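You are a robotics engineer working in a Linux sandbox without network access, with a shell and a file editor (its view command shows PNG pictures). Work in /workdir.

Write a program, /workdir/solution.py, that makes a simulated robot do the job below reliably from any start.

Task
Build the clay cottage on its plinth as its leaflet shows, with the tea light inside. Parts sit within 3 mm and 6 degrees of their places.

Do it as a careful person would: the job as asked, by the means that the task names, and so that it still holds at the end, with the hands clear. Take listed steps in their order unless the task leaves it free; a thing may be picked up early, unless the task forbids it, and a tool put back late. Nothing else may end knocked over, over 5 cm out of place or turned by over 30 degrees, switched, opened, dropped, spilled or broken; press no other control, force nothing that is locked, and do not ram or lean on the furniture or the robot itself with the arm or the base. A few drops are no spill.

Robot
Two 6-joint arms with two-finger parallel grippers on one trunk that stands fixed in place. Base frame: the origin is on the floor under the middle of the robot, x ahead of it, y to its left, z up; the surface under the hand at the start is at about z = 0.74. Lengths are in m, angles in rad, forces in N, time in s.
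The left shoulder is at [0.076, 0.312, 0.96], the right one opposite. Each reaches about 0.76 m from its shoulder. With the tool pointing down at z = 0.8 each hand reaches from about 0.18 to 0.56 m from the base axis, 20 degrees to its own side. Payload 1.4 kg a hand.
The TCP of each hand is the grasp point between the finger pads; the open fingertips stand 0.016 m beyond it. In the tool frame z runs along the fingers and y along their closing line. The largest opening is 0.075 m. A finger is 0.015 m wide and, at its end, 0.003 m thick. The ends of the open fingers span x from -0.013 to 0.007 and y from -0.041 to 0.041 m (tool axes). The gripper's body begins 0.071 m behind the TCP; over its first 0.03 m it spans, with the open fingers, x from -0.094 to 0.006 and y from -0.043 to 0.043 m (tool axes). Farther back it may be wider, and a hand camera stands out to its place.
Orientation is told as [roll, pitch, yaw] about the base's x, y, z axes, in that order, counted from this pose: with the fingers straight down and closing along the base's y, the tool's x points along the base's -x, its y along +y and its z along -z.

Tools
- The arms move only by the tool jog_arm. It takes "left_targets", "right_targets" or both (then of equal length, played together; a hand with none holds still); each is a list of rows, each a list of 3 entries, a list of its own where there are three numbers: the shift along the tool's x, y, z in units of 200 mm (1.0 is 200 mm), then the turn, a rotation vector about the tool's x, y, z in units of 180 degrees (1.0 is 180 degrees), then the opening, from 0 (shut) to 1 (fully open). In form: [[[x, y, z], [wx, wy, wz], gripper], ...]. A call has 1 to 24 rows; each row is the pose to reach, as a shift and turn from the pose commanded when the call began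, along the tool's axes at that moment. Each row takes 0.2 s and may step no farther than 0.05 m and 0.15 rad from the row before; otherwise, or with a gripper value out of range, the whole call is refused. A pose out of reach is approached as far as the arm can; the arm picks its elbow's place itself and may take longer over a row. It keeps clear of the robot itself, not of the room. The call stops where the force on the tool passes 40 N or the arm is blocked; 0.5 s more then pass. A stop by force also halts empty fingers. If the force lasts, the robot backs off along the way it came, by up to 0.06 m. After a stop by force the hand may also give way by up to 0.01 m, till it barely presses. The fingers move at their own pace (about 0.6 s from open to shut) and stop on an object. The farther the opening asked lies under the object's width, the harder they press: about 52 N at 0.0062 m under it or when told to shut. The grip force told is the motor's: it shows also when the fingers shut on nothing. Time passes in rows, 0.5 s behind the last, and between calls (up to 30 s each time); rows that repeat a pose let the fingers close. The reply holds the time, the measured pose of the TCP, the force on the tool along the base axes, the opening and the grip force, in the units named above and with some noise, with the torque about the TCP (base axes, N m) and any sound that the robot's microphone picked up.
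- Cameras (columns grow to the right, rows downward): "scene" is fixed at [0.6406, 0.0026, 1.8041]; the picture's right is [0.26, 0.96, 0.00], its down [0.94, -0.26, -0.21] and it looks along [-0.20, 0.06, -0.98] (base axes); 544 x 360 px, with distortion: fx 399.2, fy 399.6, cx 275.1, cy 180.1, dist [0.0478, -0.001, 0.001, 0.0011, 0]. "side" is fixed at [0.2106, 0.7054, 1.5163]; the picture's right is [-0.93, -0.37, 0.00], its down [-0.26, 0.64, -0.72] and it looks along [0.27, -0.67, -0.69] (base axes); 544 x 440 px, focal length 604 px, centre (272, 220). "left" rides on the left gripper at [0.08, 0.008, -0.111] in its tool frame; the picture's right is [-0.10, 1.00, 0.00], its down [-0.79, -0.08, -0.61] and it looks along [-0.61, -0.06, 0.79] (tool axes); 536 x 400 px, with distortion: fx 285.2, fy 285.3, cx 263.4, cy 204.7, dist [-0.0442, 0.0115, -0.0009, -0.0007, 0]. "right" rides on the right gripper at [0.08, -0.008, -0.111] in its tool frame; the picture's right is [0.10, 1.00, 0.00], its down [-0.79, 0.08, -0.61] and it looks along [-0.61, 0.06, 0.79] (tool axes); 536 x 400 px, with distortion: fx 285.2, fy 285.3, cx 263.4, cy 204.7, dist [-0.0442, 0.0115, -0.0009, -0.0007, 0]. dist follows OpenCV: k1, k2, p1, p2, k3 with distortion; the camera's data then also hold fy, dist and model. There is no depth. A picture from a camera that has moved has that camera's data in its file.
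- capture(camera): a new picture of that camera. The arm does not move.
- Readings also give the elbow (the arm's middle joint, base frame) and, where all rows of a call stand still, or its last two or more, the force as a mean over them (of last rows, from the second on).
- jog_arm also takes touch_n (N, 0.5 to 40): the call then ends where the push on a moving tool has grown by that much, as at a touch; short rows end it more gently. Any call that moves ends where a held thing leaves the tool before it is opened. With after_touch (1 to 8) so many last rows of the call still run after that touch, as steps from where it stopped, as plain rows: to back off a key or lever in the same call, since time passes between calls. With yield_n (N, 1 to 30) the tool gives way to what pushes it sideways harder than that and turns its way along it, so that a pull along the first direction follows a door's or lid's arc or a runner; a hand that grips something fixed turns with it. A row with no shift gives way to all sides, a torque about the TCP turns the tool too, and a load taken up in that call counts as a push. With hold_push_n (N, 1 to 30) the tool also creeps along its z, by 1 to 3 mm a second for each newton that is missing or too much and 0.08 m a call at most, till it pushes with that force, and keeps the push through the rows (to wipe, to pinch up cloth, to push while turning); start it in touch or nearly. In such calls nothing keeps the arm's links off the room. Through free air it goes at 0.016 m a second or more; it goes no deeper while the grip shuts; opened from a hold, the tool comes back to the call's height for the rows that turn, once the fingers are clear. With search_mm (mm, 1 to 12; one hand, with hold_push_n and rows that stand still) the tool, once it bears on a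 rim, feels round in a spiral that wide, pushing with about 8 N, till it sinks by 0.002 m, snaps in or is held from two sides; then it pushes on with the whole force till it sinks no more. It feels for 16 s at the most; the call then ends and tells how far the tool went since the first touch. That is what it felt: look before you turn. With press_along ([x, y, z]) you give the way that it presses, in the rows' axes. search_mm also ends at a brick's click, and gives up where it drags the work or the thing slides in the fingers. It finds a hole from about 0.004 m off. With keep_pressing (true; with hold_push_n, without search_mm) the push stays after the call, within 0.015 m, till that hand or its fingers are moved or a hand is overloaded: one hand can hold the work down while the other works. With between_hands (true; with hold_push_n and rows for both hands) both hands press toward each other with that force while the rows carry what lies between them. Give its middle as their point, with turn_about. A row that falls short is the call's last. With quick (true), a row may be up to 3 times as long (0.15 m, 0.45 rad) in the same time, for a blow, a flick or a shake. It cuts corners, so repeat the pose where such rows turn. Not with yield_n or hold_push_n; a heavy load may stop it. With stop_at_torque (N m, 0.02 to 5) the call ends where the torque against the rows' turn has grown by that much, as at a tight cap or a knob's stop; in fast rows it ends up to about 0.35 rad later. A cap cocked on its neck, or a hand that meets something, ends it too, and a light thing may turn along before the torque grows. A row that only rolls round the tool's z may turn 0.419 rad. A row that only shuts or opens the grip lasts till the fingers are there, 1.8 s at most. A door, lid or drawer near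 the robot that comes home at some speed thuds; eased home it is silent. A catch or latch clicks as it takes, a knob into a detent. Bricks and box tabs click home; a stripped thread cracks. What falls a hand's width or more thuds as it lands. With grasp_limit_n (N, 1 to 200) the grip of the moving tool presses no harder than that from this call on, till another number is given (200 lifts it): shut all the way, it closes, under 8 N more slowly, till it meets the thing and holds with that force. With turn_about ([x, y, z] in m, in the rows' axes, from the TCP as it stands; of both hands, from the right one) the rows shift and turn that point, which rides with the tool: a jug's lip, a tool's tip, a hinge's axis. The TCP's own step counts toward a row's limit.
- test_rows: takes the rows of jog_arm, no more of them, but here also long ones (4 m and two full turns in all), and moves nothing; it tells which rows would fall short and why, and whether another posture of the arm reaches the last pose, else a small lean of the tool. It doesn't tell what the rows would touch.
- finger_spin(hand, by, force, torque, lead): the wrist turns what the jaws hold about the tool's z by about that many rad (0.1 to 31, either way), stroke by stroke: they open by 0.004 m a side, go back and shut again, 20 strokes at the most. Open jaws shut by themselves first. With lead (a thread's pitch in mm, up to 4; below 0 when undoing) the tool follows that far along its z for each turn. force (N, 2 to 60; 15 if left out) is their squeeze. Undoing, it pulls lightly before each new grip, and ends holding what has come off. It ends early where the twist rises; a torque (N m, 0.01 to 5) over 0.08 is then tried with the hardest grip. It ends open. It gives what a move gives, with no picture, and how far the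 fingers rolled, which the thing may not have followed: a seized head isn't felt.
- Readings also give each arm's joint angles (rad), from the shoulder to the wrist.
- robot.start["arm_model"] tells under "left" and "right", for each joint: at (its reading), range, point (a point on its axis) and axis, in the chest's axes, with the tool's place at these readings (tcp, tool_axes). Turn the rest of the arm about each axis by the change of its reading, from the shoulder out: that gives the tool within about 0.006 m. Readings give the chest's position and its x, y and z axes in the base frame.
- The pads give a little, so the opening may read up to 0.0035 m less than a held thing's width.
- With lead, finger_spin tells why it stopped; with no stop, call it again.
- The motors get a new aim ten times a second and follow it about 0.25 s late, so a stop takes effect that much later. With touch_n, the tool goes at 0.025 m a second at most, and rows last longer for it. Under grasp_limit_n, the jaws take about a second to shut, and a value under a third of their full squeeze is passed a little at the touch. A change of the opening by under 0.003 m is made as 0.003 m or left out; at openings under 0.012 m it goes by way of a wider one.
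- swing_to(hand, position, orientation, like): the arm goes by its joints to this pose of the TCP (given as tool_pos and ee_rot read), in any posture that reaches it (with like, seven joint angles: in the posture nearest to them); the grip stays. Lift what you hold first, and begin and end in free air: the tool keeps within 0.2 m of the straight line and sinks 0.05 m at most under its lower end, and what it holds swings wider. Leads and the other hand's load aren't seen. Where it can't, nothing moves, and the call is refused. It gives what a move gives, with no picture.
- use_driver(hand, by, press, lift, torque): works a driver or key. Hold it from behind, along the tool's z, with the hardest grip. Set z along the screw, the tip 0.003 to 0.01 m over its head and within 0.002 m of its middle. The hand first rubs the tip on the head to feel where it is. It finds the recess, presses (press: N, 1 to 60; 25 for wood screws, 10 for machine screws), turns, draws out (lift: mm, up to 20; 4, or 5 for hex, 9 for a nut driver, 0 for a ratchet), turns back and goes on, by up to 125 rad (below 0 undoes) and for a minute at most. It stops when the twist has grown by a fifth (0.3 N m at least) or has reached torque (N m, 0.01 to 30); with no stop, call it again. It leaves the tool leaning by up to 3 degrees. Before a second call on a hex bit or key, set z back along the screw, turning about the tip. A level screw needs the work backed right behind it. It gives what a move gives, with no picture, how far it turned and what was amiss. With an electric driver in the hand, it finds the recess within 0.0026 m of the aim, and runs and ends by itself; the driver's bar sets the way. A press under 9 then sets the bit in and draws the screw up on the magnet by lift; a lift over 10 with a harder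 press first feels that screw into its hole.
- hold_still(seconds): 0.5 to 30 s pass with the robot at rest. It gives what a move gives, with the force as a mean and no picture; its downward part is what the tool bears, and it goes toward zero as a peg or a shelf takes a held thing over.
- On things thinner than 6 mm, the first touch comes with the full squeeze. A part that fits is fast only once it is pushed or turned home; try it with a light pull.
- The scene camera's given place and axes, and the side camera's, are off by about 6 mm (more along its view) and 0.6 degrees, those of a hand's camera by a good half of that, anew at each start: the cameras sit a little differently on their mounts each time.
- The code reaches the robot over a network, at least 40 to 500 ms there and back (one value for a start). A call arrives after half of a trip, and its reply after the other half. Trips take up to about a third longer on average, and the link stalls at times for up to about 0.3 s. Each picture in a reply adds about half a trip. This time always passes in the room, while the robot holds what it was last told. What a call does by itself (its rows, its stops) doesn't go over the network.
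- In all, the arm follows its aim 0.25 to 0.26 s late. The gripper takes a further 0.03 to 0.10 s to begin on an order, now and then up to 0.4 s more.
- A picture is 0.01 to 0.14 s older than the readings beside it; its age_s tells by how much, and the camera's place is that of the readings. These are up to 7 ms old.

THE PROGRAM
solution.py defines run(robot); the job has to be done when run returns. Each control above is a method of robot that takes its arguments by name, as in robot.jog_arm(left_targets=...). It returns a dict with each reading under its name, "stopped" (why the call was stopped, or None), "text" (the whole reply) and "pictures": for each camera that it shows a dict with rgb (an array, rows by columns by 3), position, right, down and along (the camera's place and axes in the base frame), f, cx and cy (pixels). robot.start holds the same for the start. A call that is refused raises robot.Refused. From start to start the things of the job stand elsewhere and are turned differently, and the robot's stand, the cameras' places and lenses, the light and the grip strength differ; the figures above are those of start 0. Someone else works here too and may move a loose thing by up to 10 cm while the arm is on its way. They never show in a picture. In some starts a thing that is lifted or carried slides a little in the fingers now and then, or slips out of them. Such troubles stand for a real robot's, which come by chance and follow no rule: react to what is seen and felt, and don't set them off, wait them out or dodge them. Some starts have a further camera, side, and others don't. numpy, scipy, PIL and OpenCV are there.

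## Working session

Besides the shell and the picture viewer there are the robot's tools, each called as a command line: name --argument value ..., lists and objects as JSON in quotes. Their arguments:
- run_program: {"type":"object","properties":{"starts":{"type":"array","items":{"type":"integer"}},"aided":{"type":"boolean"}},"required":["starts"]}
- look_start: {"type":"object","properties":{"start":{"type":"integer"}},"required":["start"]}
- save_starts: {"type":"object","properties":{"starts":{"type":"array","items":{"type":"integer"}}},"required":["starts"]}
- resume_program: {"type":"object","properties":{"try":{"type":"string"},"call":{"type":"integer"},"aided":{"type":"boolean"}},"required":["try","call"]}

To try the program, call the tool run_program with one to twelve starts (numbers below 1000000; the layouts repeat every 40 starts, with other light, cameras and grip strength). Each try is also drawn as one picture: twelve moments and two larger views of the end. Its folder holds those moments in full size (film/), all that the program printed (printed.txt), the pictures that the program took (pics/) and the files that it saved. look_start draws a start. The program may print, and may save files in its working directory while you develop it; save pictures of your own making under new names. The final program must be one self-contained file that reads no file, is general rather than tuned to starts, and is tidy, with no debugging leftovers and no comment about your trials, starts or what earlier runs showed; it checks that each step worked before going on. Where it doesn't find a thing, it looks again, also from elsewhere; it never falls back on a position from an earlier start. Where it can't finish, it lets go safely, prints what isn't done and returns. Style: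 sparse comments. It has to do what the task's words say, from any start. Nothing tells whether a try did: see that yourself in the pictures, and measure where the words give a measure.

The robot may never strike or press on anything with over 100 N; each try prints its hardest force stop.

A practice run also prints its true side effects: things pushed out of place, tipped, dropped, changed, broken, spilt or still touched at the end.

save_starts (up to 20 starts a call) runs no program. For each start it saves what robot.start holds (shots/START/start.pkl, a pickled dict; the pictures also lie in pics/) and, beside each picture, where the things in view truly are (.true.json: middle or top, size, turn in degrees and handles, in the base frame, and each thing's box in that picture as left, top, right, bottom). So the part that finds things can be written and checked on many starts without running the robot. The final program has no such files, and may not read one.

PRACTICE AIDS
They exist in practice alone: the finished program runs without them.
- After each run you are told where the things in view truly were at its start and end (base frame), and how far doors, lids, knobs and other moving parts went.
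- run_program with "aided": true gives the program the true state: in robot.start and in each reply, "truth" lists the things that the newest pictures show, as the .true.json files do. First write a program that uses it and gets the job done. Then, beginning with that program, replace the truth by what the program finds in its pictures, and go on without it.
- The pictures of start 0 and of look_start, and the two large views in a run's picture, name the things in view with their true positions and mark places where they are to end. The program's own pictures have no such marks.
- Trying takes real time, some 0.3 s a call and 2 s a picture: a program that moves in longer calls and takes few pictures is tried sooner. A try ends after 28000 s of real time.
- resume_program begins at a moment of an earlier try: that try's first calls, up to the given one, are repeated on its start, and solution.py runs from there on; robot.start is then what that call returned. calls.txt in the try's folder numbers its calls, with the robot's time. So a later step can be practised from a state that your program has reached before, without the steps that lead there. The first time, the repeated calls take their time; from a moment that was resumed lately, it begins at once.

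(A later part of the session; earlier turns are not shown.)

```bash
cd /workdir; cat src/e_view.py src/f_scene.py
```

```text
# ---------------------------------------------------------------- seeing

# Per material: log(red / green) and log(blue / green) against white, and log brightness against the table top.
PALETTE = np.array([(-0.03, 0.04, -2.5, -0.5), (-0.09, -0.22, -0.3, 0.9), (0, 0, -0.1, 1.2), (0.11, -0.2, -0.2, 1.0),
                    (0.55, -0.22, -0.6, 0.9), (-0.5, 0.4, -1.2, 0.6), (0.3, -0.26, -1.2, 0.3), (-0.36, -0.29, -1.4, 0.2),
                    (-0.2, -0.6, -0.7, 0.8), (0.03, -0.04, -0.7, 0.6), (0.22, -0.55, -0.3, 1.0), (-0.01, -0.06, -0.4, 1.2), (-0.17, -0.04, -0.7, 0.4)])


class Match:
    """How well a body's model agrees with a picture."""

    def __init__(self, edges=0, fit=0.0, pixels=0, fill=0.0):
        self.edges, self.fit, self.pixels, self.fill = edges, fit, pixels, fill

    @property
    def good(self):
        return self.edges >= 12 and self.fit > 0.55 and (self.fill > 0.4 or self.pixels < 30)

    @property
    def absent(self):
        return self.edges >= 40 and self.pixels > 150 and not self.good


class View:
    """One picture, and the bodies that are expected in it."""

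    def __init__(self, camera, picture, bodies, screens):
        self.camera, self.bodies, self.screens = camera, bodies, screens
        self.lens = Lens(picture)
        self.image = picture['rgb'].astype(np.float32)
        self.grid = np.stack(np.meshgrid(np.arange(self.lens.w), np.arange(self.lens.h)), -1).astype(np.float32)
        self.flat = cv2.GaussianBlur(self.lens.sample(self.image, self.grid), (0, 0), 0.7)
        self.renders = 0
        self.render()
        self.balance()

    def render(self):
        self.renders, self.stale = self.renders + 1, False
        self.shown = [b for b in self.bodies + self.screens if b.known]
        to_camera = inv(self.camera.T)
        self.drawn = [to_camera @ b.T for b in self.shown]
        self.near, self.item, self.face = draw(self.lens, [(b.model, T) for b, T in zip(self.shown, self.drawn)])
        self.farthest = cv2.erode(self.near, np.ones((3, 3)))
        self.mat = np.full(self.item.shape, -1, np.int8)
        self.shade = np.ones(self.item.shape, np.float32)
        for k, body in enumerate(self.shown):
            here = self.item == k
            self.mat[here] = body.model.mats[self.face[here]]
            self.shade[here] = self.shading(body)[self.face[here]]
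        self.hidden = cv2.dilate(np.uint8(self.mat == DARK), np.ones((7, 7))) > 0

    @staticmethod
    def shading(body):
        return (0.7 + 0.3 * body.model.normals @ body.T[2, :3]) * np.where(body.model.sunk, 0.6, 1)

    def ground(self, uv, height):
        rays = self.lens.ray(uv) @ self.camera.T[:3, :3].T
        eye = self.camera.T[:3, 3]
        return eye + rays * ((height - eye[2]) / np.minimum(rays[..., 2:], -1e-6))

    @staticmethod
    def tones(rgb):
        level = np.log(rgb.clip(0) + 8)
        return np.stack([level[..., 0] - level[..., 1], level[..., 2] - level[..., 1], level.max(-1)], -1)

    def balance(self):
        """Takes the camera's colour cast and exposure from the bare table top."""
        x, y, _ = np.moveaxis(self.ground(self.grid[::4, ::4], TABLE), -1, 0)
        bare = (self.item[::4, ::4] < 0) & (x > 0.2) & (x < 0.8) & (np.abs(y) < 0.42)
        tones = self.tones(self.flat[::4, ::4][bare])
        cloth = getattr(self.camera, 'cloth', np.array([-0.14, -0.11, 5.0]))
        for width in 0.08, 0.06, 0.04, 0.04:
            weight = np.exp(-0.5 * (norm(tones[:, :2] - cloth[:2]) / width) ** 2) * (tones[:, 2] > 4.4) * (tones[:, 2] < 5.4)
            cloth = (weight @ tones + 50 * cloth) / (weight.sum() + 50)
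        self.camera.cloth = cloth
        self.neutral = np.float32(cloth - (*PALETTE[CLOTH, :2], 0))

    def balanced(self, rgb):
        """Tones without the cast, which itself fades in the highlights."""
        return self.tones(rgb) - self.neutral * (1 - ((rgb[..., 1:2] - 200) / 55).clip(0, 1) * np.float32((0.8, 0.8, 0)))

    def likeness(self, rgb, mat, lenient=1.0):
        """From 0 to 1, how much colours look like a material, be it pale with light or deep in shade."""
        tone, proto = self.balanced(rgb), np.float32(PALETTE[mat])
        hue, size = proto[..., :2], norm(proto[..., :2])
        depth = ((tone[..., :2] * hue).sum(-1) / (size ** 2 + 1e-6)).clip(0.65, 1.6)
        miss = norm(tone[..., :2] - depth[..., None] * hue) / (0.04 + 0.13 * size)
        stray = (tone[..., 2] - tone[..., 2].clip(proto[..., 2], proto[..., 3])) / 0.2
        glare = ((rgb.min(-1) - 225) / 20).clip(0, 1) * (size < 0.1) * (proto[..., 3] > 1)
        return np.maximum(np.exp(-0.5 * (miss ** 2 + (stray / lenient ** 2) ** 2) / lenient ** 2), glare)

    def outline(self, body):
        """The body's edge samples that should show, with the side on which its face lies and what lies beyond."""
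        k = self.shown.index(body)
        model, T, lens = body.model, self.drawn[k], self.lens
        X = app(T, model.points)
        front = ((model.normals @ T[:3, :3].T)[model.sides] * X[:, None]).sum(2) < 0
        uv = lens.pixel(X)
        along = lens.pixel(X + model.spacing * model.tangents @ T[:3, :3].T) - uv
        length = norm(along).clip(1e-9)
        normal = np.c_[along[:, 1], -along[:, 0]] / length[:, None] * np.where(front[:, :1], 1, -1)
        face = np.where(front[:, 0], model.sides[:, 0], model.sides[:, 1])
        ok = (front[:, 0] != front[:, 1]) | (front.all(1) & model.sharp)
        ok &= lens.inside(uv, 5) & (X[:, 2] > 0.02) & (length > 0.25 * model.spacing * lens.f[0] / X[:, 2].clip(0.02))
        ok &= lens.pick(self.farthest, uv) < 1 / (X[:, 2] * 0.985).clip(0.01)
        ok &= lens.pick(self.mat, uv + 1.6 * normal) == model.mats[face]
        beyond = lens.pick(self.mat, uv - 1.6 * normal)
        if body in self.screens:
            ok &= (beyond != DARK) & (model.points[:, 2] > -0.05) & (uv[:, 1] < 0.71 * lens.h)
        else:
            ok &= ~lens.pick(self.hidden, uv)
        contrast = np.log(self.shading(body)[face] / lens.pick(self.shade, uv - 1.6 * normal))
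        ok &= (beyond != model.mats[face]) | (np.abs(contrast) > 0.2)
        i = np.flatnonzero(ok)
        return i, normal[i], model.mats[face[i]], beyond[i], contrast[i], np.minimum(length[i] / 6, 1)

    def crossings(self, uv, normal, reach, mat, beyond, contrast):
        """Along each normal: the offsets of the likeliest edges in the picture, and their weights."""
        steps = np.arange(-reach - 2.5, reach + 2.6, 0.5)
        lines = uv[:, None] + steps[:, None] * normal[:, None]
        profile = np.mean([self.lens.sample(self.image, lines + w * normal[:, None, ::-1] * (1, -1)) for w in (-1.2, 0, 1.2)], 0)
        slope = gaussian_filter1d(profile, 1.3, axis=1, order=1) * 2
        strength = norm(slope)
        peak = np.zeros_like(strength)
        peak[:, 4:-4] = strength[:, 4:-4] * (strength[:, 4:-4] > strength[:, 3:-5]) * (strength[:, 4:-4] >= strength[:, 5:-3])
        j = np.argsort(-peak, 1)[:, :3 + int(reach) // 5].clip(4, len(steps) - 5)
        row = np.arange(len(uv))[:, None]
        a, b, c = strength[row, j - 1], strength[row, j], strength[row, j + 1]
        offset = steps[j] + 0.25 * ((a - c) / np.minimum(a - 2 * b + c, -1e-6)).clip(-2, 2)
        inner, outer = (self.likeness(profile[row, j + o], mat[:, None], 1.7) for o in (4, -4))
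        polarity = slope[row, j].sum(2) * np.sign(contrast)[:, None] > 0
        darker = profile[row, j + np.where(contrast > 0, -4, 4)[:, None]].max(2) < 0.6 * profile[row, j + np.where(contrast > 0, 4, -4)[:, None]].max(2)
        crease = polarity * np.maximum(inner, outer) * np.maximum(np.minimum(inner, outer), 0.7 * darker)
        border = inner * (1.05 - outer / (outer + inner + 1e-3) * 1.6).clip(0.1, 1)
        weight = np.where((mat == beyond)[:, None], crease, border) * ((peak[row, j] - 3) / 8).clip(0, 1)
        return offset, weight

    def motion(self, X, normal):
        """How far, in pixels, points move along their normals for a twist in the camera's axes."""
        g = np.c_[normal * self.lens.f / X[:, 2:], -(normal * self.lens.f * X[:, :2]).sum(1) / X[:, 2] ** 2]
        return np.c_[g, np.cross(X, g)]

    def fit(self, body):
        """Draws the model onto the picture's edges and, if they agree, tells the filter. Returns the share that agrees."""
        i, normal, mat, beyond, contrast, worth = self.outline(body)
        if len(i) < 12:
            return len(i), 0.0, False
        to_camera = inv(self.camera.T)
        T, points = to_camera @ body.T, body.model.points[i]
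        D = adjoint(to_camera) @ (body.jacobian() - self.camera.jacobian())
        prior = D @ body.filter.P @ D.T
        uv, J = self.lens.pixel(app(T, points)), self.motion(app(T, points), normal)
        doubt = np.percentile(np.sqrt(((J @ prior) * J).sum(1).clip(0)), 90)
        reach = np.ceil(np.clip(3 * doubt + 1.5, 3, 45))
        offset, weight = self.crossings(uv, normal, reach, mat, beyond, contrast)
        if body not in self.screens:
            weight = weight * ~self.lens.pick(self.hidden, uv[:, None] + offset[..., None] * normal[:, None])
        rough = reach > 7
        expected, width = np.zeros(len(i)), max(doubt, 0.8)
        if rough:
            shifts = np.array(list(itertools.product(np.linspace(-reach, reach, 21), repeat=2)))
            width, few = max(reach / 8, 1.5), slice(None, None, 1 + len(i) // 300)
            miss = offset[few] - (shifts @ normal[few].T)[..., None]
            votes = (weight[few] * np.exp(-0.5 * (miss / width) ** 2)).max(2) @ worth[few]
            expected = normal @ shifts[np.argmax(votes * np.exp(-0.1 * (norm(shifts) / reach) ** 2))]
            width *= 1.5
        twist = np.zeros(6)
        for width in np.geomspace(width, 1.0 if rough else 0.7, 9):
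            odds = weight * np.exp(-0.5 * ((offset - expected[:, None]) / width) ** 2)
            odds /= odds.sum(1, keepdims=True) + 0.08
            trust = odds.sum(1)
            X = app(exp(twist) @ T, points)
            J = self.motion(X, normal)
            goal = (odds * offset).sum(1) / trust.clip(1e-9) - ((self.lens.pixel(X) - uv) * normal).sum(1) + J @ twist
            weighted = J.T * (trust * worth / (0.8 * width) ** 2)
            information, pull = weighted @ J, weighted @ goal
            twist = prior @ np.linalg.solve(np.eye(6) + information @ prior, pull)
            expected = ((self.lens.pixel(app(exp(twist) @ T, points)) - uv) * normal).sum(1)
        agree = ((weight > 0.15) & (np.abs(offset - expected[:, None]) < (1.6 if rough else 1.1))).any(1)
        share = agree @ worth / worth.sum()
        if share < 0.35 or twist @ np.linalg.solve(prior + 1e-12 * np.eye(6), twist) > 45:
            return len(i), min(share, 0.3), False
        about = adjoint(pose(X.mean(0)))
        floor = about @ np.diag(np.square(spread(0.08, 0.08) * (1 + 3 * X[:, 2].mean()) * (4 if rough else 1))) @ about.T
        soften = np.linalg.inv(np.eye(6) + information @ floor) / (6 if rough else 1)
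        body.filter.update(D, soften @ information, soften @ pull)
        return len(i), share, rough

    def fill(self, body):
        """How many pixels the body should cover, and the share of them that have its colours."""
        here = cv2.erode(np.uint8(self.item == self.shown.index(body)), np.ones((3, 3))) > 0
        rows, columns = np.nonzero(here & (~self.hidden | (body in self.screens)) & (self.shade > 0.5))
        if not len(rows):
            return 0, 0.0
        few = np.s_[rows[::1 + len(rows) // 800], columns[::1 + len(rows) // 800]]
        return len(rows), np.mean(self.likeness(self.flat[few], self.mat[few], 1.5) > 0.25)

    def match(self, body):
        """Fits a body, coarsely at first where its place is in doubt."""
        if self.stale:
            self.render()
        for _ in range(3):
            edges, share, rough = self.fit(body)
            if not rough:
                break
            self.render()
        return Match(edges, share, *self.fill(body))

    def follow(self, body, trials, enough=0.78, proof=0.1):
        """Tries a body with ever more doubt, or moved as guessed, until it matches well. A poor match changes nothing."""
        before = kept = body.filter.state()
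        best, renders = None, self.renders
        for k, (sd, *guess) in enumerate(trials):
            body.filter.restore(before)
            self.stale |= self.renders != renders or bool(guess)
            if guess:
                body.local = body.local @ guess[0]
            body.loosen(sd)
            match = self.match(body)
            if best is None or match.good and match.fit > max(best.fit + proof * best.good, 0.65):
                best, kept = match, body.filter.state() if match.good else before
            if best.good and best.fit > enough or best.edges < 30:
                break
        body.filter.restore(kept)
        self.stale |= self.renders != renders and (k > 0 or not best.good)
        return best

    def pixels(self, body):
        return np.count_nonzero(self.item == self.shown.index(body)) if body in self.shown else 0

    def cloth(self):
        red, blue, _ = np.moveaxis(self.balanced(self.flat), -1, 0)
        return (self.likeness(self.flat, CLOTH, 1.3) > 0.3) & (red < -0.11) & (red < blue - 0.06)

    def table_top(self):
        """The outline of the table, as far as the picture shows it."""
        _, labels, stats, _ = cv2.connectedComponentsWithStats(cv2.morphologyEx(np.uint8(self.cloth()), cv2.MORPH_OPEN, np.ones((3, 3))))
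        areas = stats[1:, cv2.CC_STAT_AREA]
        rows, columns = np.nonzero(np.isin(labels, 1 + np.flatnonzero(areas > 0.08 * areas.max())))
        points = self.ground(np.c_[columns, rows], TABLE)[:, :2]
        points = points[norm(points) < 1.3]
        return points[ConvexHull(points).vertices]

    def over(self, outline):
        """The pixels in which the inside of an outline on the table would show."""
        equations = ConvexHull(outline).equations
        coarse = (self.ground(self.grid[::2, ::2], TABLE)[..., :2] @ equations[:, :2].T + equations[:, 2]).max(-1) < 0
        return cv2.resize(np.uint8(coarse), None, fx=2, fy=2, interpolation=cv2.INTER_NEAREST)[:self.lens.h, :self.lens.w] > 0

    def search(self, group, attitudes, unseen, floor):
        """Tries a group of models in each attitude on each patch of its main colour. Returns the best score and pose."""
        model = group[0][0]
        main, pad = model.mats[0], 300
        mats = {mat for member, _ in group for mat in member.mats}
        like = {mat: self.likeness(self.flat, mat, 1.15 if mat == main else 1.6) for mat in mats}
        patches = cv2.morphologyEx(np.uint8((like[main] > 0.4) & ~unseen), cv2.MORPH_CLOSE, np.ones((3, 3)))
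        level = np.log(self.flat.max(-1) + 8)
        like['sunk'] = ((cv2.dilate(level, np.ones((7, 7))) - level) / 0.5).clip(0, 1)
        like['around'] = 0.4 * like[main] + 0.5 * (1 - self.likeness(self.flat, CLOTH, 2)) * (self.item < 0)
        like = {key: np.pad(np.float32(np.where(unseen, 0.3, image)), pad, constant_values=0.3) for key, image in like.items()}
        _, _, stats, centres = cv2.connectedComponentsWithStats(patches)
        to_camera, best = inv(self.camera.T), (0.0, None)
        for (_, _, width, height, area), centre in zip(stats[1:], centres[1:]):
            ground = floor(self.ground(centre, TABLE + 0.015))
            size = model.radius * self.lens.f[0] / app(to_camera, self.ground(centre, ground))[2]
            if not max(0.2 * size ** 2, 12) < area < 12 * size ** 2:
                continue
            reach = int(min(0.5 * size + 0.5 * max(max(width, height) - 2 * size, 0) + 3, 90))
            for R in attitudes:
                verts = model.verts @ R.T
                lift = ground - verts[:, 2].min()
                middle = pose(R=R) @ pose(model.middle * (1, 1, 0))
                middle[2, 3] = verts[:, 2].mean()
                T = pose(self.ground(centre, lift + middle[2, 3]) - middle[:3, 3], R)
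                score, shift = self.correlate([(m, to_camera @ T @ local) for m, local in group], like, pad, reach)
                if score > best[0]:
                    uv = self.lens.pixel(app(to_camera, T[:3, 3]))
                    best = score, pose(self.ground(uv + shift, T[2, 3]), R)
        return best

    def correlate(self, items, like, pad, reach):
        """The best shift of a drawing on the maps of likeness, and its score."""
        _, item, face = draw(self.lens, items)
        x, y, w, h = cv2.boundingRect(np.uint8(item >= 0))
        if np.sum(item >= 0) < 40:
            return 0.0, None
        rim = int(np.clip(0.06 * max(w, h), 4, 12))
        item, face = (np.pad(image[y:y + h, x:x + w], rim, constant_values=-1) for image in (item, face))
        mat, sunk = np.full(item.shape, -1), np.zeros(item.shape, bool)
        for k, (model, _) in enumerate(items):
            mat[item == k], sunk[item == k] = model.mats[face[item == k]], model.sunk[face[item == k]]
        masks = {'sunk': sunk, **{key: (mat == key) & ~sunk for key in np.unique(mat[mat >= 0])}}
        window = np.s_[y + pad - rim - reach:y + pad + h + rim + reach, x + pad - rim - reach:x + pad + w + rim + reach]

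        def mean(key, mask):
            return cv2.matchTemplate(like[key][window], np.float32(mask), cv2.TM_CCORR) / max(mask.sum(), 1)

        weights = {key: np.sqrt(mask.sum()) * (0.4 if key == 'sunk' else 1) for key, mask in masks.items() if mask.sum() > 16}
        score = sum(weight * mean(key, masks[key]) for key, weight in weights.items()) / max(sum(weights.values()), 1)
        inner, outer = (cv2.dilate(np.uint8(item >= 0), np.ones((2 * r + 1,) * 2)) for r in (1, rim))
        _, top, _, at = cv2.minMaxLoc(np.float32(score - mean('around', outer - inner)))
        return top, np.array(at) - reach

    def blobs(self, unseen, width):
        """Patches on the table of at least that width: their outlines, and the shares of white and of dark in them."""
        size = 2 * int(width / 2 * self.lens.f[0] / (self.camera.T[2, 3] - TABLE)) + 1
        other = np.uint8(~self.cloth() & ~unseen)
        other = cv2.morphologyEx(other, cv2.MORPH_CLOSE, np.ones((3, 3)))
        count, labels = cv2.connectedComponents(cv2.morphologyEx(other, cv2.MORPH_OPEN, cv2.getStructuringElement(cv2.MORPH_ELLIPSE, (size, size))))
        for k in range(1, count):
            rows, columns = np.nonzero(labels == k)
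            points = np.float32(self.ground(np.c_[columns, rows], TABLE)[:, :2] / MM)
            outline = cv2.approxPolyDP(cv2.convexHull(points), 3, True)[:, 0]
            if len(outline) > 2:
                yield outline, *(np.mean(self.likeness(self.flat[rows, columns], mat, 1.5) > 0.4) for mat in (WHITE, DARK))

    def leaflets(self, unseen):
        """Wedges for the leaflets, which lean back from a foot that faces the robot."""
        cloth = self.cloth()
        for outline, white, _ in self.blobs(unseen, 0.07):
            if white < 0.45 or cv2.contourArea(outline) < 6000:
                continue
            sides = np.roll(outline, -1, 0) - outline
            k = np.argmax(-sides[:, 1] * (sides[:, 1] / norm(sides)) ** 4)
            T = spot(*outline[k], TABLE / MM, np.arctan2(sides[k, 0], -sides[k, 1]) / DEG)
            x, y, _ = app(inv(T), np.c_[outline * MM, np.full(len(outline), TABLE)]).T / MM
            ends = np.array([y[x < 60].min(), y[x < 60].max()])
            beyond = self.lens.pixel(app(inv(self.camera.T) @ T, np.array([(10, ends[0] - 25, 0), (10, ends[1] + 25, 0)]) * MM))
            hidden = ~(self.lens.inside(beyond, 0) & self.lens.pick(cloth, beyond))
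            ends += np.array([-1, 1]) * (10 + hidden * max(420 - np.ptp(ends), 0))
            yield Block(Model().plate([(0, 0), (200, 0), (146, 265), (140, 265)], np.ptp(ends), WHITE).done(100, 25), T @ spot(0, ends.mean(), 0))

    def clutter(self, unseen, width):
        """Blocks for whatever else stands on the table; dark and white things are taken for tall ones."""
        return [Block(Model().prism(outline, 0, 75 if max(white, dark) > 0.4 else 35, CLOTH).done(100, 20), pose((0, 0, TABLE)))
                for outline, white, dark in self.blobs(unseen, width)]


# ---------------------------------------------------------------- the table

STILL, NUDGED, SHOVED = spread(0.03, 0.03), spread(2, 2.5), spread(7, 9)
IN_SLOT = spread((0.7, 0.7, 0.4), (1.5, 0.5, 0.7))
IN_FINGERS = spread((0.25, 0.1, 0.25), (0.15, 0.3, 0.15)), spread((2.5, 0.4, 2.5), (1, 3, 1)), spread((7, 0.5, 7), (1, 12, 1))


def camera_pose(picture):
    u, _, v = np.linalg.svd(np.c_[picture['right'], picture['down'], picture['along']])
    return pose(picture['position'], u @ v)


class World:
    """The things on the table, the hands and the cameras."""

    def __init__(self, robot):
        self.robot, self.filter = robot, Filter()
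        self.rng = np.random.default_rng(0)
        self.things = {name: Frame(self.filter, name, MODELS[name.rstrip(' 12')]) for name in ['plinth', *STORE, *PARTS]}
        self.plinth = self.things['plinth']
        for board, slots in STORE.items():
            for name, local in slots.items():
                self[name].put(self[board], local, IN_SLOT)
        self.hands = [Hand(self, side) for side in SIGN]
        self.overhead = Frame(self.filter, 'scene')
        self.overhead.put(None, camera_pose(robot.start['pictures']['scene']), spread((4, 4, 8), 0.45))
        self.top, self.leaflets, self.clutter = None, [], []

    def __getitem__(self, name):
        return self.things[name]

    def other(self, hand):
        return self.hands[hand is self.hands[0]]

    def bodies(self):
        return [body for body in (*self.things.values(), *self.leaflets, *self.clutter, Block(STAND, np.eye(4))) if body.known]

    def crowd(self, ignore=(), extra=()):
        return Crowd([body for body in (*self.bodies(), *extra) if body not in ignore])

    def view(self, hand=None):
        camera = hand.camera if hand else self.overhead
        picture = self.robot.capture(camera=camera.name)['pictures'][camera.name]
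        screens = [Block(STAND, np.eye(4))]
        for h in self.hands:
            if h is hand:
                h.tool.read(solve_joints(h.s, camera_pose(picture) @ inv(camera_mount(h.s)))[0])
            screens += [h.body] if h is hand else h.shape()
        return View(camera, picture, [*self.things.values(), *self.leaflets], screens)

    def strays(self, thing):
        """The ways in which a thing may have moved, from the slightest on."""
        if isinstance(thing.parent, Tool):
            return [(sd,) for sd in IN_FINGERS]
        if thing.parent is None:
            upright = np.abs(thing.T[2, :3])
            return [(STILL,)] + [(sd * np.r_[1.1 - upright, 0.05 + upright / 2],) for sd in (NUDGED, SHOVED)]
        leans = [(IN_SLOT, pose(R=rx(angle * DEG))) for angle in (-5, 5) if thing.kind in PLATES]
        return [(STILL,), (NUDGED,), *leans, (SHOVED,)]

    def look(self, hand=None, focus=()):
        """Takes a picture and fits all that should show in it, the larger things first. Only those in focus may have moved."""
        view = self.view(hand)
        view.found = collections.defaultdict(Match)
        held = [h.held for h in self.hands]
        for thing in sorted(filter(view.pixels, self.things.values()), key=lambda thing: (thing in held, -view.pixels(thing))):
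            view.found[thing] = view.follow(thing, self.strays(thing) if thing in held or thing in focus else [(STILL,)])
        return view

    def floor(self, point):
        """The height of whatever a loose part would lie on there."""
        for thing in self.things.values():
            if thing.known and thing.name not in PARTS and np.all(np.abs(app(inv(thing.T), point)[:2]) < thing.model.verts.max(0)[:2]):
                return thing.T[2, 3]
        return TABLE

    def unseen(self, view, see_through=()):
        """The pixels that lie off the table, or are taken by what is known."""
        view.render()
        taken = np.isin(view.item, [k for k, body in enumerate(view.shown) if body not in see_through])
        return (cv2.dilate(np.uint8(taken), np.ones((5, 5))) > 0) | (cv2.dilate(np.uint8(view.over(self.top)), np.ones((7, 7))) == 0)

    def survey(self):
        """Learns from above where the table ends and what stands on it, the large things first."""
        self.leaflets = []
        view = self.view()
        self.top = view.table_top()
        for name in 'plinth', *STORE:
            self.spot(view, self[name])
        self.leaflets = list(view.leaflets(self.unseen(view)))
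        view.bodies += self.leaflets
        self.clutter = view.clutter(self.unseen(view), 0.075)
        view.bodies += self.clutter
        for name in 'tea light', 'roof 1', 'roof 2':
            self.spot(view, self[name])
        self.clutter += view.clutter(self.unseen(view), 0.03)
        return view

    def spot(self, view, thing):
        """Searches a picture for a thing that is missing and stands upright on the table."""
        if thing.known:
            return True
        stored = {self[name]: local for name, local in STORE.get(thing.name, {}).items() if self[name].parent is thing}
        group = [(thing.model, np.eye(4))] + [(part.model, local) for part, local in stored.items()]
        attitudes = [rz(angle * DEG) for angle in np.arange(0, 360, 360 if thing.kind in ROUND else 7.5)]
        score, T = view.search(group, attitudes, self.unseen(view), lambda point: TABLE)
        if score < 0.42:
            return False
        thing.put(None, T, spread((60, 60, 0.7), (0.15, 0.15, 20)))
        thing.seen_at(T, view.camera, spread((4, 4, 30), (10, 10, 4)))
        view.stale = True
        view.follow(thing, [(STILL,)])
        return True
```

```bash
cd /workdir; cat src/g_hand.py src/h_plan.py
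```

```text
# ---------------------------------------------------------------- moving

CRUISE, STROKE = TABLE + 0.1, 0.045
LEVEL = np.array([1, 1, 0, 0, 0, 1])


class Trouble(Exception):
    """A step did not go as planned."""


def lifted(q, by):
    """The arm drawn up at the shoulder, with the hand keeping its lean as far as it can."""
    q = q.copy()
    q[1] -= by
    q[3] = min(q[3] + by, UPPER[3] - 0.1)
    return q


def hand_shape(T, opening):
    return [Block(gripper_at(round(opening * 1e4)), T), Block(WRIST, T)]


def arm_shape(s, q, opening):
    frames = links(s, q)
    return hand_shape(frames[-1], opening) + [Block(model, frames[j]) for j, model in LIMBS.items()]


class Hand:
    """One arm with its gripper and camera. Poses are true ones unless they are called orders."""

    def __init__(self, world, side):
        self.world, self.robot, self.side, self.s = world, world.robot, side, SIGN[side]
        start = self.robot.start
        self.tool = Tool(world.filter, self.s, np.delete(start[side + '_joint angles'], 2))
        self.camera = Frame(world.filter, side)
        self.camera.put(self.tool, camera_mount(self.s), spread((2, 2, 4), 0.25))
        self.body = Frame(world.filter, 'gripper', GRIPPER)
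        self.body.put(self.tool, np.eye(4), spread(0.03, 0.01))
        self.held, self.width = None, 0.0
        self.note(start)
        self.order, self.grip = self.read_pose(), self.opening
        self.home = tool_pose(shoulder(self.s) + rz(self.s * 55 * DEG) @ (0.3, 0, 0.03), self.s * 55 * DEG, 10 * DEG)

    def note(self, reply):
        self.tool.read(np.delete(reply[self.side + '_joint angles'], 2))
        self.opening = reply[self.side + '_grip_width']
        self.body.model = gripper_at(round(self.opening * 1e4))

    @property
    def T(self):
        return self.tool.T

    def shape(self):
        return arm_shape(self.s, self.tool.q, self.opening)

    def read_pose(self):
        return links(self.s, self.tool.reading)[-1]

    def order_for(self, q):
        return links(self.s, self.tool.reading_for(q))[-1]

    def joints_for(self, T):
        q, room = solve_joints(self.s, T)
        if room < -0.1:
            raise Trouble(f"a pose is out of the {self.side} arm's reach")
        return q

    def send(self, orders, grips=None):
        """Plays orders as rows. Returns whether all of them ran."""
        grips = grips or [self.grip] * len(orders)
        for first in range(0, len(orders), 24):
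            batch = list(zip(orders, grips))[first:first + 24]
            steps = [(log(inv(self.order) @ T), grip) for T, grip in batch]
            rows = [[(d[:3] / 0.2).tolist(), (d[3:] / np.pi).tolist(), float(np.clip(grip / FULL_OPENING, 0, 1))] for d, grip in steps]
            try:
                reply = self.robot.jog_arm(**{self.side + '_targets': rows})
            except self.robot.Refused as refusal:
                raise Trouble(f'the {self.side} arm refused a move: {refusal}') from None
            self.note(reply)
            whole = not reply['stopped'] and 'out of reach' not in reply['text']
            self.order, self.grip = batch[-1][0] if whole else self.read_pose(), batch[-1][1]
            if self.held and self.opening < self.width - 0.005:
                part, self.held = self.held, None
                part.lose()
                raise Trouble(f'the {part.kind} slipped out of the fingers')
            if not whole:
                return False
        return True

    def towards(self, goals, step):
        """Orders that lead through the goals in straight lines."""
        orders = [self.order]
        for goal in goals:
            origin, gap = orders[-1], log(inv(orders[-1]) @ goal)
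            n = int(max(norm(gap[:3]) / step, norm(gap[3:]) / min(0.13, 5 * step))) + 1
            orders += [between(origin, goal, (k + 1) / n) for k in range(n)]
        return orders[1:]

    def go(self, *poses, step=0.02, mend=0.5):
        """Moves in straight lines, making up for a share of what the arm now lags behind its order."""
        self.order = moved(self.order, difference(self.read_pose(), self.order) * mend)
        return self.send(self.towards([self.order_for(self.joints_for(T)) for T in poses], step))

        self.send([self.order], [opening])

    def route(self, goal, margin=0.02):
        """Joint waypoints to a posture, over everything that stands in the way."""
        start, rng = self.tool.q, self.world.rng
        crowd = self.world.crowd([self.held], self.world.other(self).shape())
        unknown = Crowd([], CRUISE - margin)

        def room(q):
            gripper, wrist, _, *limbs = arm_shape(self.s, q, self.opening)
            blocks = [gripper, wrist, *limbs] + ([Block(self.held.model, gripper.T @ self.held.local)] if self.held else [])
            return gripper.T[:3, 3], np.array([crowd.room(blocks), unknown.room(blocks)])

        ends = [room(start), room(goal)]

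        @functools.lru_cache(maxsize=None)
        def free(a, b):
            way = np.linspace(a, b, int(np.abs(np.subtract(a, b)) @ (20, 20, 16, 10, 10, 5)) + 2)
            for at, left in map(room, rng.permutation(way)):
                needed = np.minimum(*[had - 0.003 + np.array([0.15, 0.3]) * norm(at - end) for end, had in ends])
                if np.any(left < needed.clip(max=margin)):
                    return False
            return True

        lifts = sorted(itertools.product((0, 0.1, 0.2, 0.35, 0.5), repeat=2), key=lambda pair: sum(pair) + max(pair))
        ways = [(start, lifted(start, up), lifted(goal, down), goal) for up, down in lifts]
        for _ in range(60):
            via = lifted(start + rng.uniform(0, 1, 6) * (goal - start) + rng.normal(0, 0.25, 6), rng.uniform(0.1, 0.7))
            up, down = rng.choice((0, 0.1, 0.2, 0.35), 2)
            ways.append((start, lifted(start, up), via.clip(LOWER + 0.3, UPPER - 0.3), lifted(goal, down), goal))
        for way in ways:
            if all(free(tuple(a), tuple(b)) for a, b in zip(way, way[1:]) if norm(b - a) > 0):
                return way

    def travel(self, T, grip=None):
        """Goes to a pose in free air, if there is a way; the other arm makes room if it has to."""
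        goal, other = self.joints_for(T), self.world.other(self)
        if T is not self.home and not other.held and Crowd(other.shape(), 0).room(arm_shape(self.s, goal, self.opening)) < 0.015:
            other.park()
        way = self.route(goal)
        if way is None and T is not self.home and not other.held:
            other.park()
            way = self.route(goal)
        way = way or self.route(goal, 0.01)
        if way is None:
            return False
        goals = [self.order_for(q) for a, b in zip(way, way[1:]) if norm(b - a) > 0
                 for q in np.linspace(a, b, int(np.abs(b - a) @ (14, 14, 12, 8, 8, 7) / 1.5) + 2)[1:]]
        orders = self.towards(goals or [self.order], 0.04)
        grips = [self.grip if grip is None or k < len(orders) - 3 else grip for k in range(len(orders))]
        if not self.send(orders, grips) and norm(self.T[:3, 3] - T[:3, 3]) > 0.02:
            raise Trouble(f'the {self.side} arm was stopped on its way')
        return True

    def reach(self, T, grip=None):
        if not self.travel(T, grip):
            raise Trouble(f'there is no free way for the {self.side} arm')

    def over(self, T, least):
        """A pose at least that far over another, at cruising height where the arm reaches so far."""
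        inward = np.r_[(shoulder(self.s) - T[:3, 3])[:2], 0]
        rise = max(least, CRUISE + 0.02 - T[2, 3] + (0.05 if self.held else 0))
        for height, pull in itertools.product(np.linspace(rise, least, 4), (0, 0.015, 0.03, -0.02)):
            above = shifted(raised(T, height), inward / norm(inward) * pull)
            if solve_joints(self.s, above)[1] > 0.03 and self.world.crowd([self.held]).room(hand_shape(above, self.opening)) > 0.015:
                return above
        return raised(T, least)

    def withdraw(self):
        """Rises straight out from between things, then on to cruising height."""
        ups = [raised(self.T, height) for height in (0, 0.015, 0.03, STROKE)]
        ups = [T for T in ups if solve_joints(self.s, T)[1] > -0.05] or ups[:1]
        self.go(ups[-1], step=0.012, mend=0)
        self.go(self.over(self.T, 0), mend=0)

    def park(self):
        if norm(log(inv(self.T) @ self.home) * (1, 1, 1, 0.1, 0.1, 0.1)) > 0.06:
            self.travel(self.home)


# ---------------------------------------------------------------- choosing grasps and viewpoints

# Per kind, in millimetres and degrees: the point between the pads, the closing line's heading,
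# the width there, how far the TCP stays behind that point, and a cost for the less sure holds.
GABLE_PINCHES = [(0, 0, 68, 0, 8, 0, 0), (16, 0, 57, 0, 8, 0, 0.3), (-16, 0, 57, 0, 8, 0, 0.3)]
PINCHES = {
    'plinth': [(x, y, -3.5, yaw + flip, width, 11.5, cost) for flip in (0, 180)
               for x, y, yaw, width, cost in [(0, 12, 0, 56.4, 0), (0, 12, 90, 59.2, 0), (0, 58.5, 0, 19, 0.5), (54, -55, 0, 26.1, 0.7)]],
    'tea light': [(0, 0, 12, 0, 38, 10, 0), (0, 0, 14, 0, 38, 11, 0.2)],
    'doorway gable': GABLE_PINCHES,
    'window gable': GABLE_PINCHES,
    'wall': [(x, 0, z, 0, 8, 0, abs(x) / 60 + (z - 45) / 40) for x in (0, -12, 12) for z in (45, 52)],
    'fence': [(x, 0, 30, 0, 7, 1, abs(x) / 50) for x in (0, -11, 11)],
    'door': [(0, 0, 38, 0, 7, 0, 0), (5, 0, 37, 0, 7, 3, 0.4), (-5, 0, 37, 0, 7, 3, 0.4)],
    'roof': [(2, 0, z, yaw, 20, 10.5, cost) for yaw in (0, 180) for z, cost in [(15, 0), (17, 0.5)]] + [
        (0, y, z, yaw, 48.4, 11.5, 0.5 + z / 8 + abs(y) / 60) for yaw in (90, 270) for y in (0, -34, 34) for z in (6, 7.5)],
    'ridge': [(0, y, 16.5, 90, 22, 9, abs(y) / 50) for y in (0, -20, 20)],
    'chimney': [(0, 0, 24, 0, 18.5, 8, 0)],
    'poplar': [(0, 0, 38, 0, 24.5, 6, 0)],
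    'round tree': [(0, 0, 26, 0, 32, 7, 0)],
}
# The heights over its place at which a part may catch on the way down.
GATES = {'tea light': [0.005], 'wall': [0.065, 0.008], 'roof': [0.0], 'ridge': [0.009], 'poplar': [0.01], 'round tree': [0.01]}
TAKE_GAP, LEAVE_GAP = 0.013, 0.008
AWKWARD, HOPELESS = 4.0, 6.5
Plan = collections.namedtuple('Plan', 'cost hand width take base leave')


def gates(kind):
    return GATES.get(kind, [0.008])


def symmetry(kind):
    return np.array([spot(0, 0, 0, yaw) for yaw in range(0, 360, 20 if kind in ROUND else 360 if kind in ('roof', 'plinth') else 180)])


@functools.lru_cache(maxsize=None)
def grasps(kind):
    """Tool poses in the part's frame, with their widths and costs."""
    itself = Crowd([] if kind == 'plinth' else [Block(MODELS[kind], np.eye(4))], -1)
    found = [(spot(x, y, z, yaw) @ tool_pose((0, 0, 0), pitch=pitch * DEG) @ spot(0, 0, -depth), width * MM, cost)
             for x, y, z, yaw, width, depth, cost in PINCHES[kind] for pitch in np.linspace(-60, 60, 17)]
    return tuple(map(np.array, zip(*[(G, width, cost) for G, width, cost in found if itself.room(hand_shape(G, width + 0.004)) > 0])))


def strain(s, tools, stroke):
    """What it costs an arm to hold tool poses and to rise from them."""
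    room = np.minimum(solve_joints(s, tools)[1], solve_joints(s, raised(tools, stroke))[1] + 0.04)
    lean = ((np.arcsin(-tools[..., 2, 0].clip(-1, 1)) - 10 * DEG) / (50 * DEG)) ** 2 + tools[..., 2, 1] ** 2
    return np.where(room > 0.07, lean + 1.5 * (1 - room / 0.3).clip(0) ** 2, np.inf)


class Stand:
    """A part at one pose, with each grasp in each of the part's symmetric turns."""

    def __init__(self, kind, T, bodies, gap, stroke=STROKE, holds=None):
        self.G, self.widths, self.base_costs = holds or grasps(kind)
        self.turns, self.T, self.gap, self.stroke = symmetry(kind), T, gap, stroke
        self.tools = T @ self.turns @ self.G[:, None]
        flat = [body for body in bodies if body.model.mats[0] in (LAWN, WOOD)]
        self.flat, self.tall = Crowd(flat), Crowd([body for body in bodies if body not in flat], 0)
        self.closeness = np.full(self.tools.shape[:2], np.nan)

    def costs(self, move=np.eye(4)):
        """Per arm, grasp and turn, with the part and its surroundings moved as given."""
        strains = np.array([strain(s, move @ self.tools, self.stroke) for s in SIGN.values()])
        for g, k in np.argwhere(np.isfinite(strains).any(0) & np.isnan(self.closeness)):
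            low, high = (hand_shape(raised(self.tools[g, k], h), self.widths[g] + self.gap) for h in (0, 0.02))
            room = self.tall.room(low + high) if self.flat.room(low) > 0.0004 else 0
            self.closeness[g, k] = 2 * np.exp(-room / 0.003) + 0.4 * np.exp(-room / 0.015) if room > 0.0012 else np.inf
        return strains + np.nan_to_num(self.closeness, nan=np.inf, posinf=np.inf)


def best_plan(world, takes, target, base, noise=0.0):
    """The cheapest grasp, given what each costs where the part is, that also suits a target on a base."""
    leaves = target.costs()
    total = takes.min(2) + leaves.min(2) + target.base_costs + world.rng.uniform(0, noise, takes.shape[:2])
    h, g = np.unravel_index(total.argmin(), total.shape)
    here, there = target.turns[takes[h, g].argmin()], target.turns[leaves[h, g].argmin()]
    return Plan(total[h, g], world.hands[h], target.widths[g], here @ target.G[g], base, inv(base.T) @ target.T @ there @ inv(here))


def finished_before(name):
    """The parts that may be on the plinth when this one comes, at their places."""
    step = next(k for k, names in enumerate(STEPS) if name in names)
    earlier = [other for names in STEPS[:step + 1] for other in names if other != name]
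    return [(other.rstrip(' 12'), PLACES[other.rstrip(' 12')][other.endswith('2')]) for other in earlier]


def viewpoint(world, hands, points, distance, steepness, ignore=(), busy=(), across=np.zeros(3)):
    """A hand, and a pose from which its camera sees the points from about that far and that steeply."""
    rng, n, target = world.rng, 4000, points.mean(0)
    options = []
    for hand in hands:
        T = np.tile(np.eye(4), (n, 1, 1))
        T[:, :3, :3] = Rotation.from_euler('xyz', rng.uniform((-25, -45, -180), (25, 20, 180), (n, 3)), degrees=True).as_matrix() @ DOWN
        seen = rng.uniform((-0.5, -0.55, 1), (0.5, -0.15, 1), (n, 3))
        seen *= (rng.uniform(0.85, 1.6, n) * distance / norm(seen))[:, None]
        T[:, :3, 3] = target - np.einsum('nij,nj->ni', T[:, :3, :3], app(hand.camera.local, seen))
        T[0], seen[0] = hand.T, app(inv(hand.camera.T), target)
        eyes = (T @ hand.camera.local)[:, :3, 3]
        rays = (target - eyes) / norm(seen)[:, None]
        q, room = solve_joints(hand.s, T)
        cost = ((np.arcsin(-rays[:, 2]) - steepness) / (20 * DEG)) ** 2 + 2 * np.abs(np.log(norm(seen) / distance)) + 1.5 * np.abs(rays @ across)
        cost += 0.1 * norm(q - hand.tool.q) + 0.5 * np.abs(seen[:, 0] / seen[:, 2]) - 0.4 * (np.arange(n) == 0)
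        usable = (room > 0.12) & (T[:, 2, 3] > CRUISE + 0.02) & (np.abs(seen[:, 0]) < 0.55 * seen[:, 2]) & (np.abs(seen[:, 1] / seen[:, 2] + 0.35) < 0.25)
        options += [(cost[k], hand, T[k], q[k], eyes[k]) for k in np.flatnonzero(usable)]
    crowd, screens = world.crowd(extra=busy), world.crowd(ignore, busy)
    best = np.inf, None, None
    for cost, hand, T, q, eye in sorted(options, key=cheapness):
        if cost > best[0]:
            break
        lines = points + np.linspace(0.04, 0.85, 45)[:, None, None] * (eye - points)
        cost += 4 * np.mean(screens.distances(lines.reshape(-1, 3)).reshape(45, -1).min(0) < 0)
        if cost < best[0]:
            gripper, wrist, _, *limbs = arm_shape(hand.s, q, FULL_OPENING)
            if crowd.room([gripper, wrist, *limbs]) > 0.028:
                best = cost, hand, T
    return best[1:]
```

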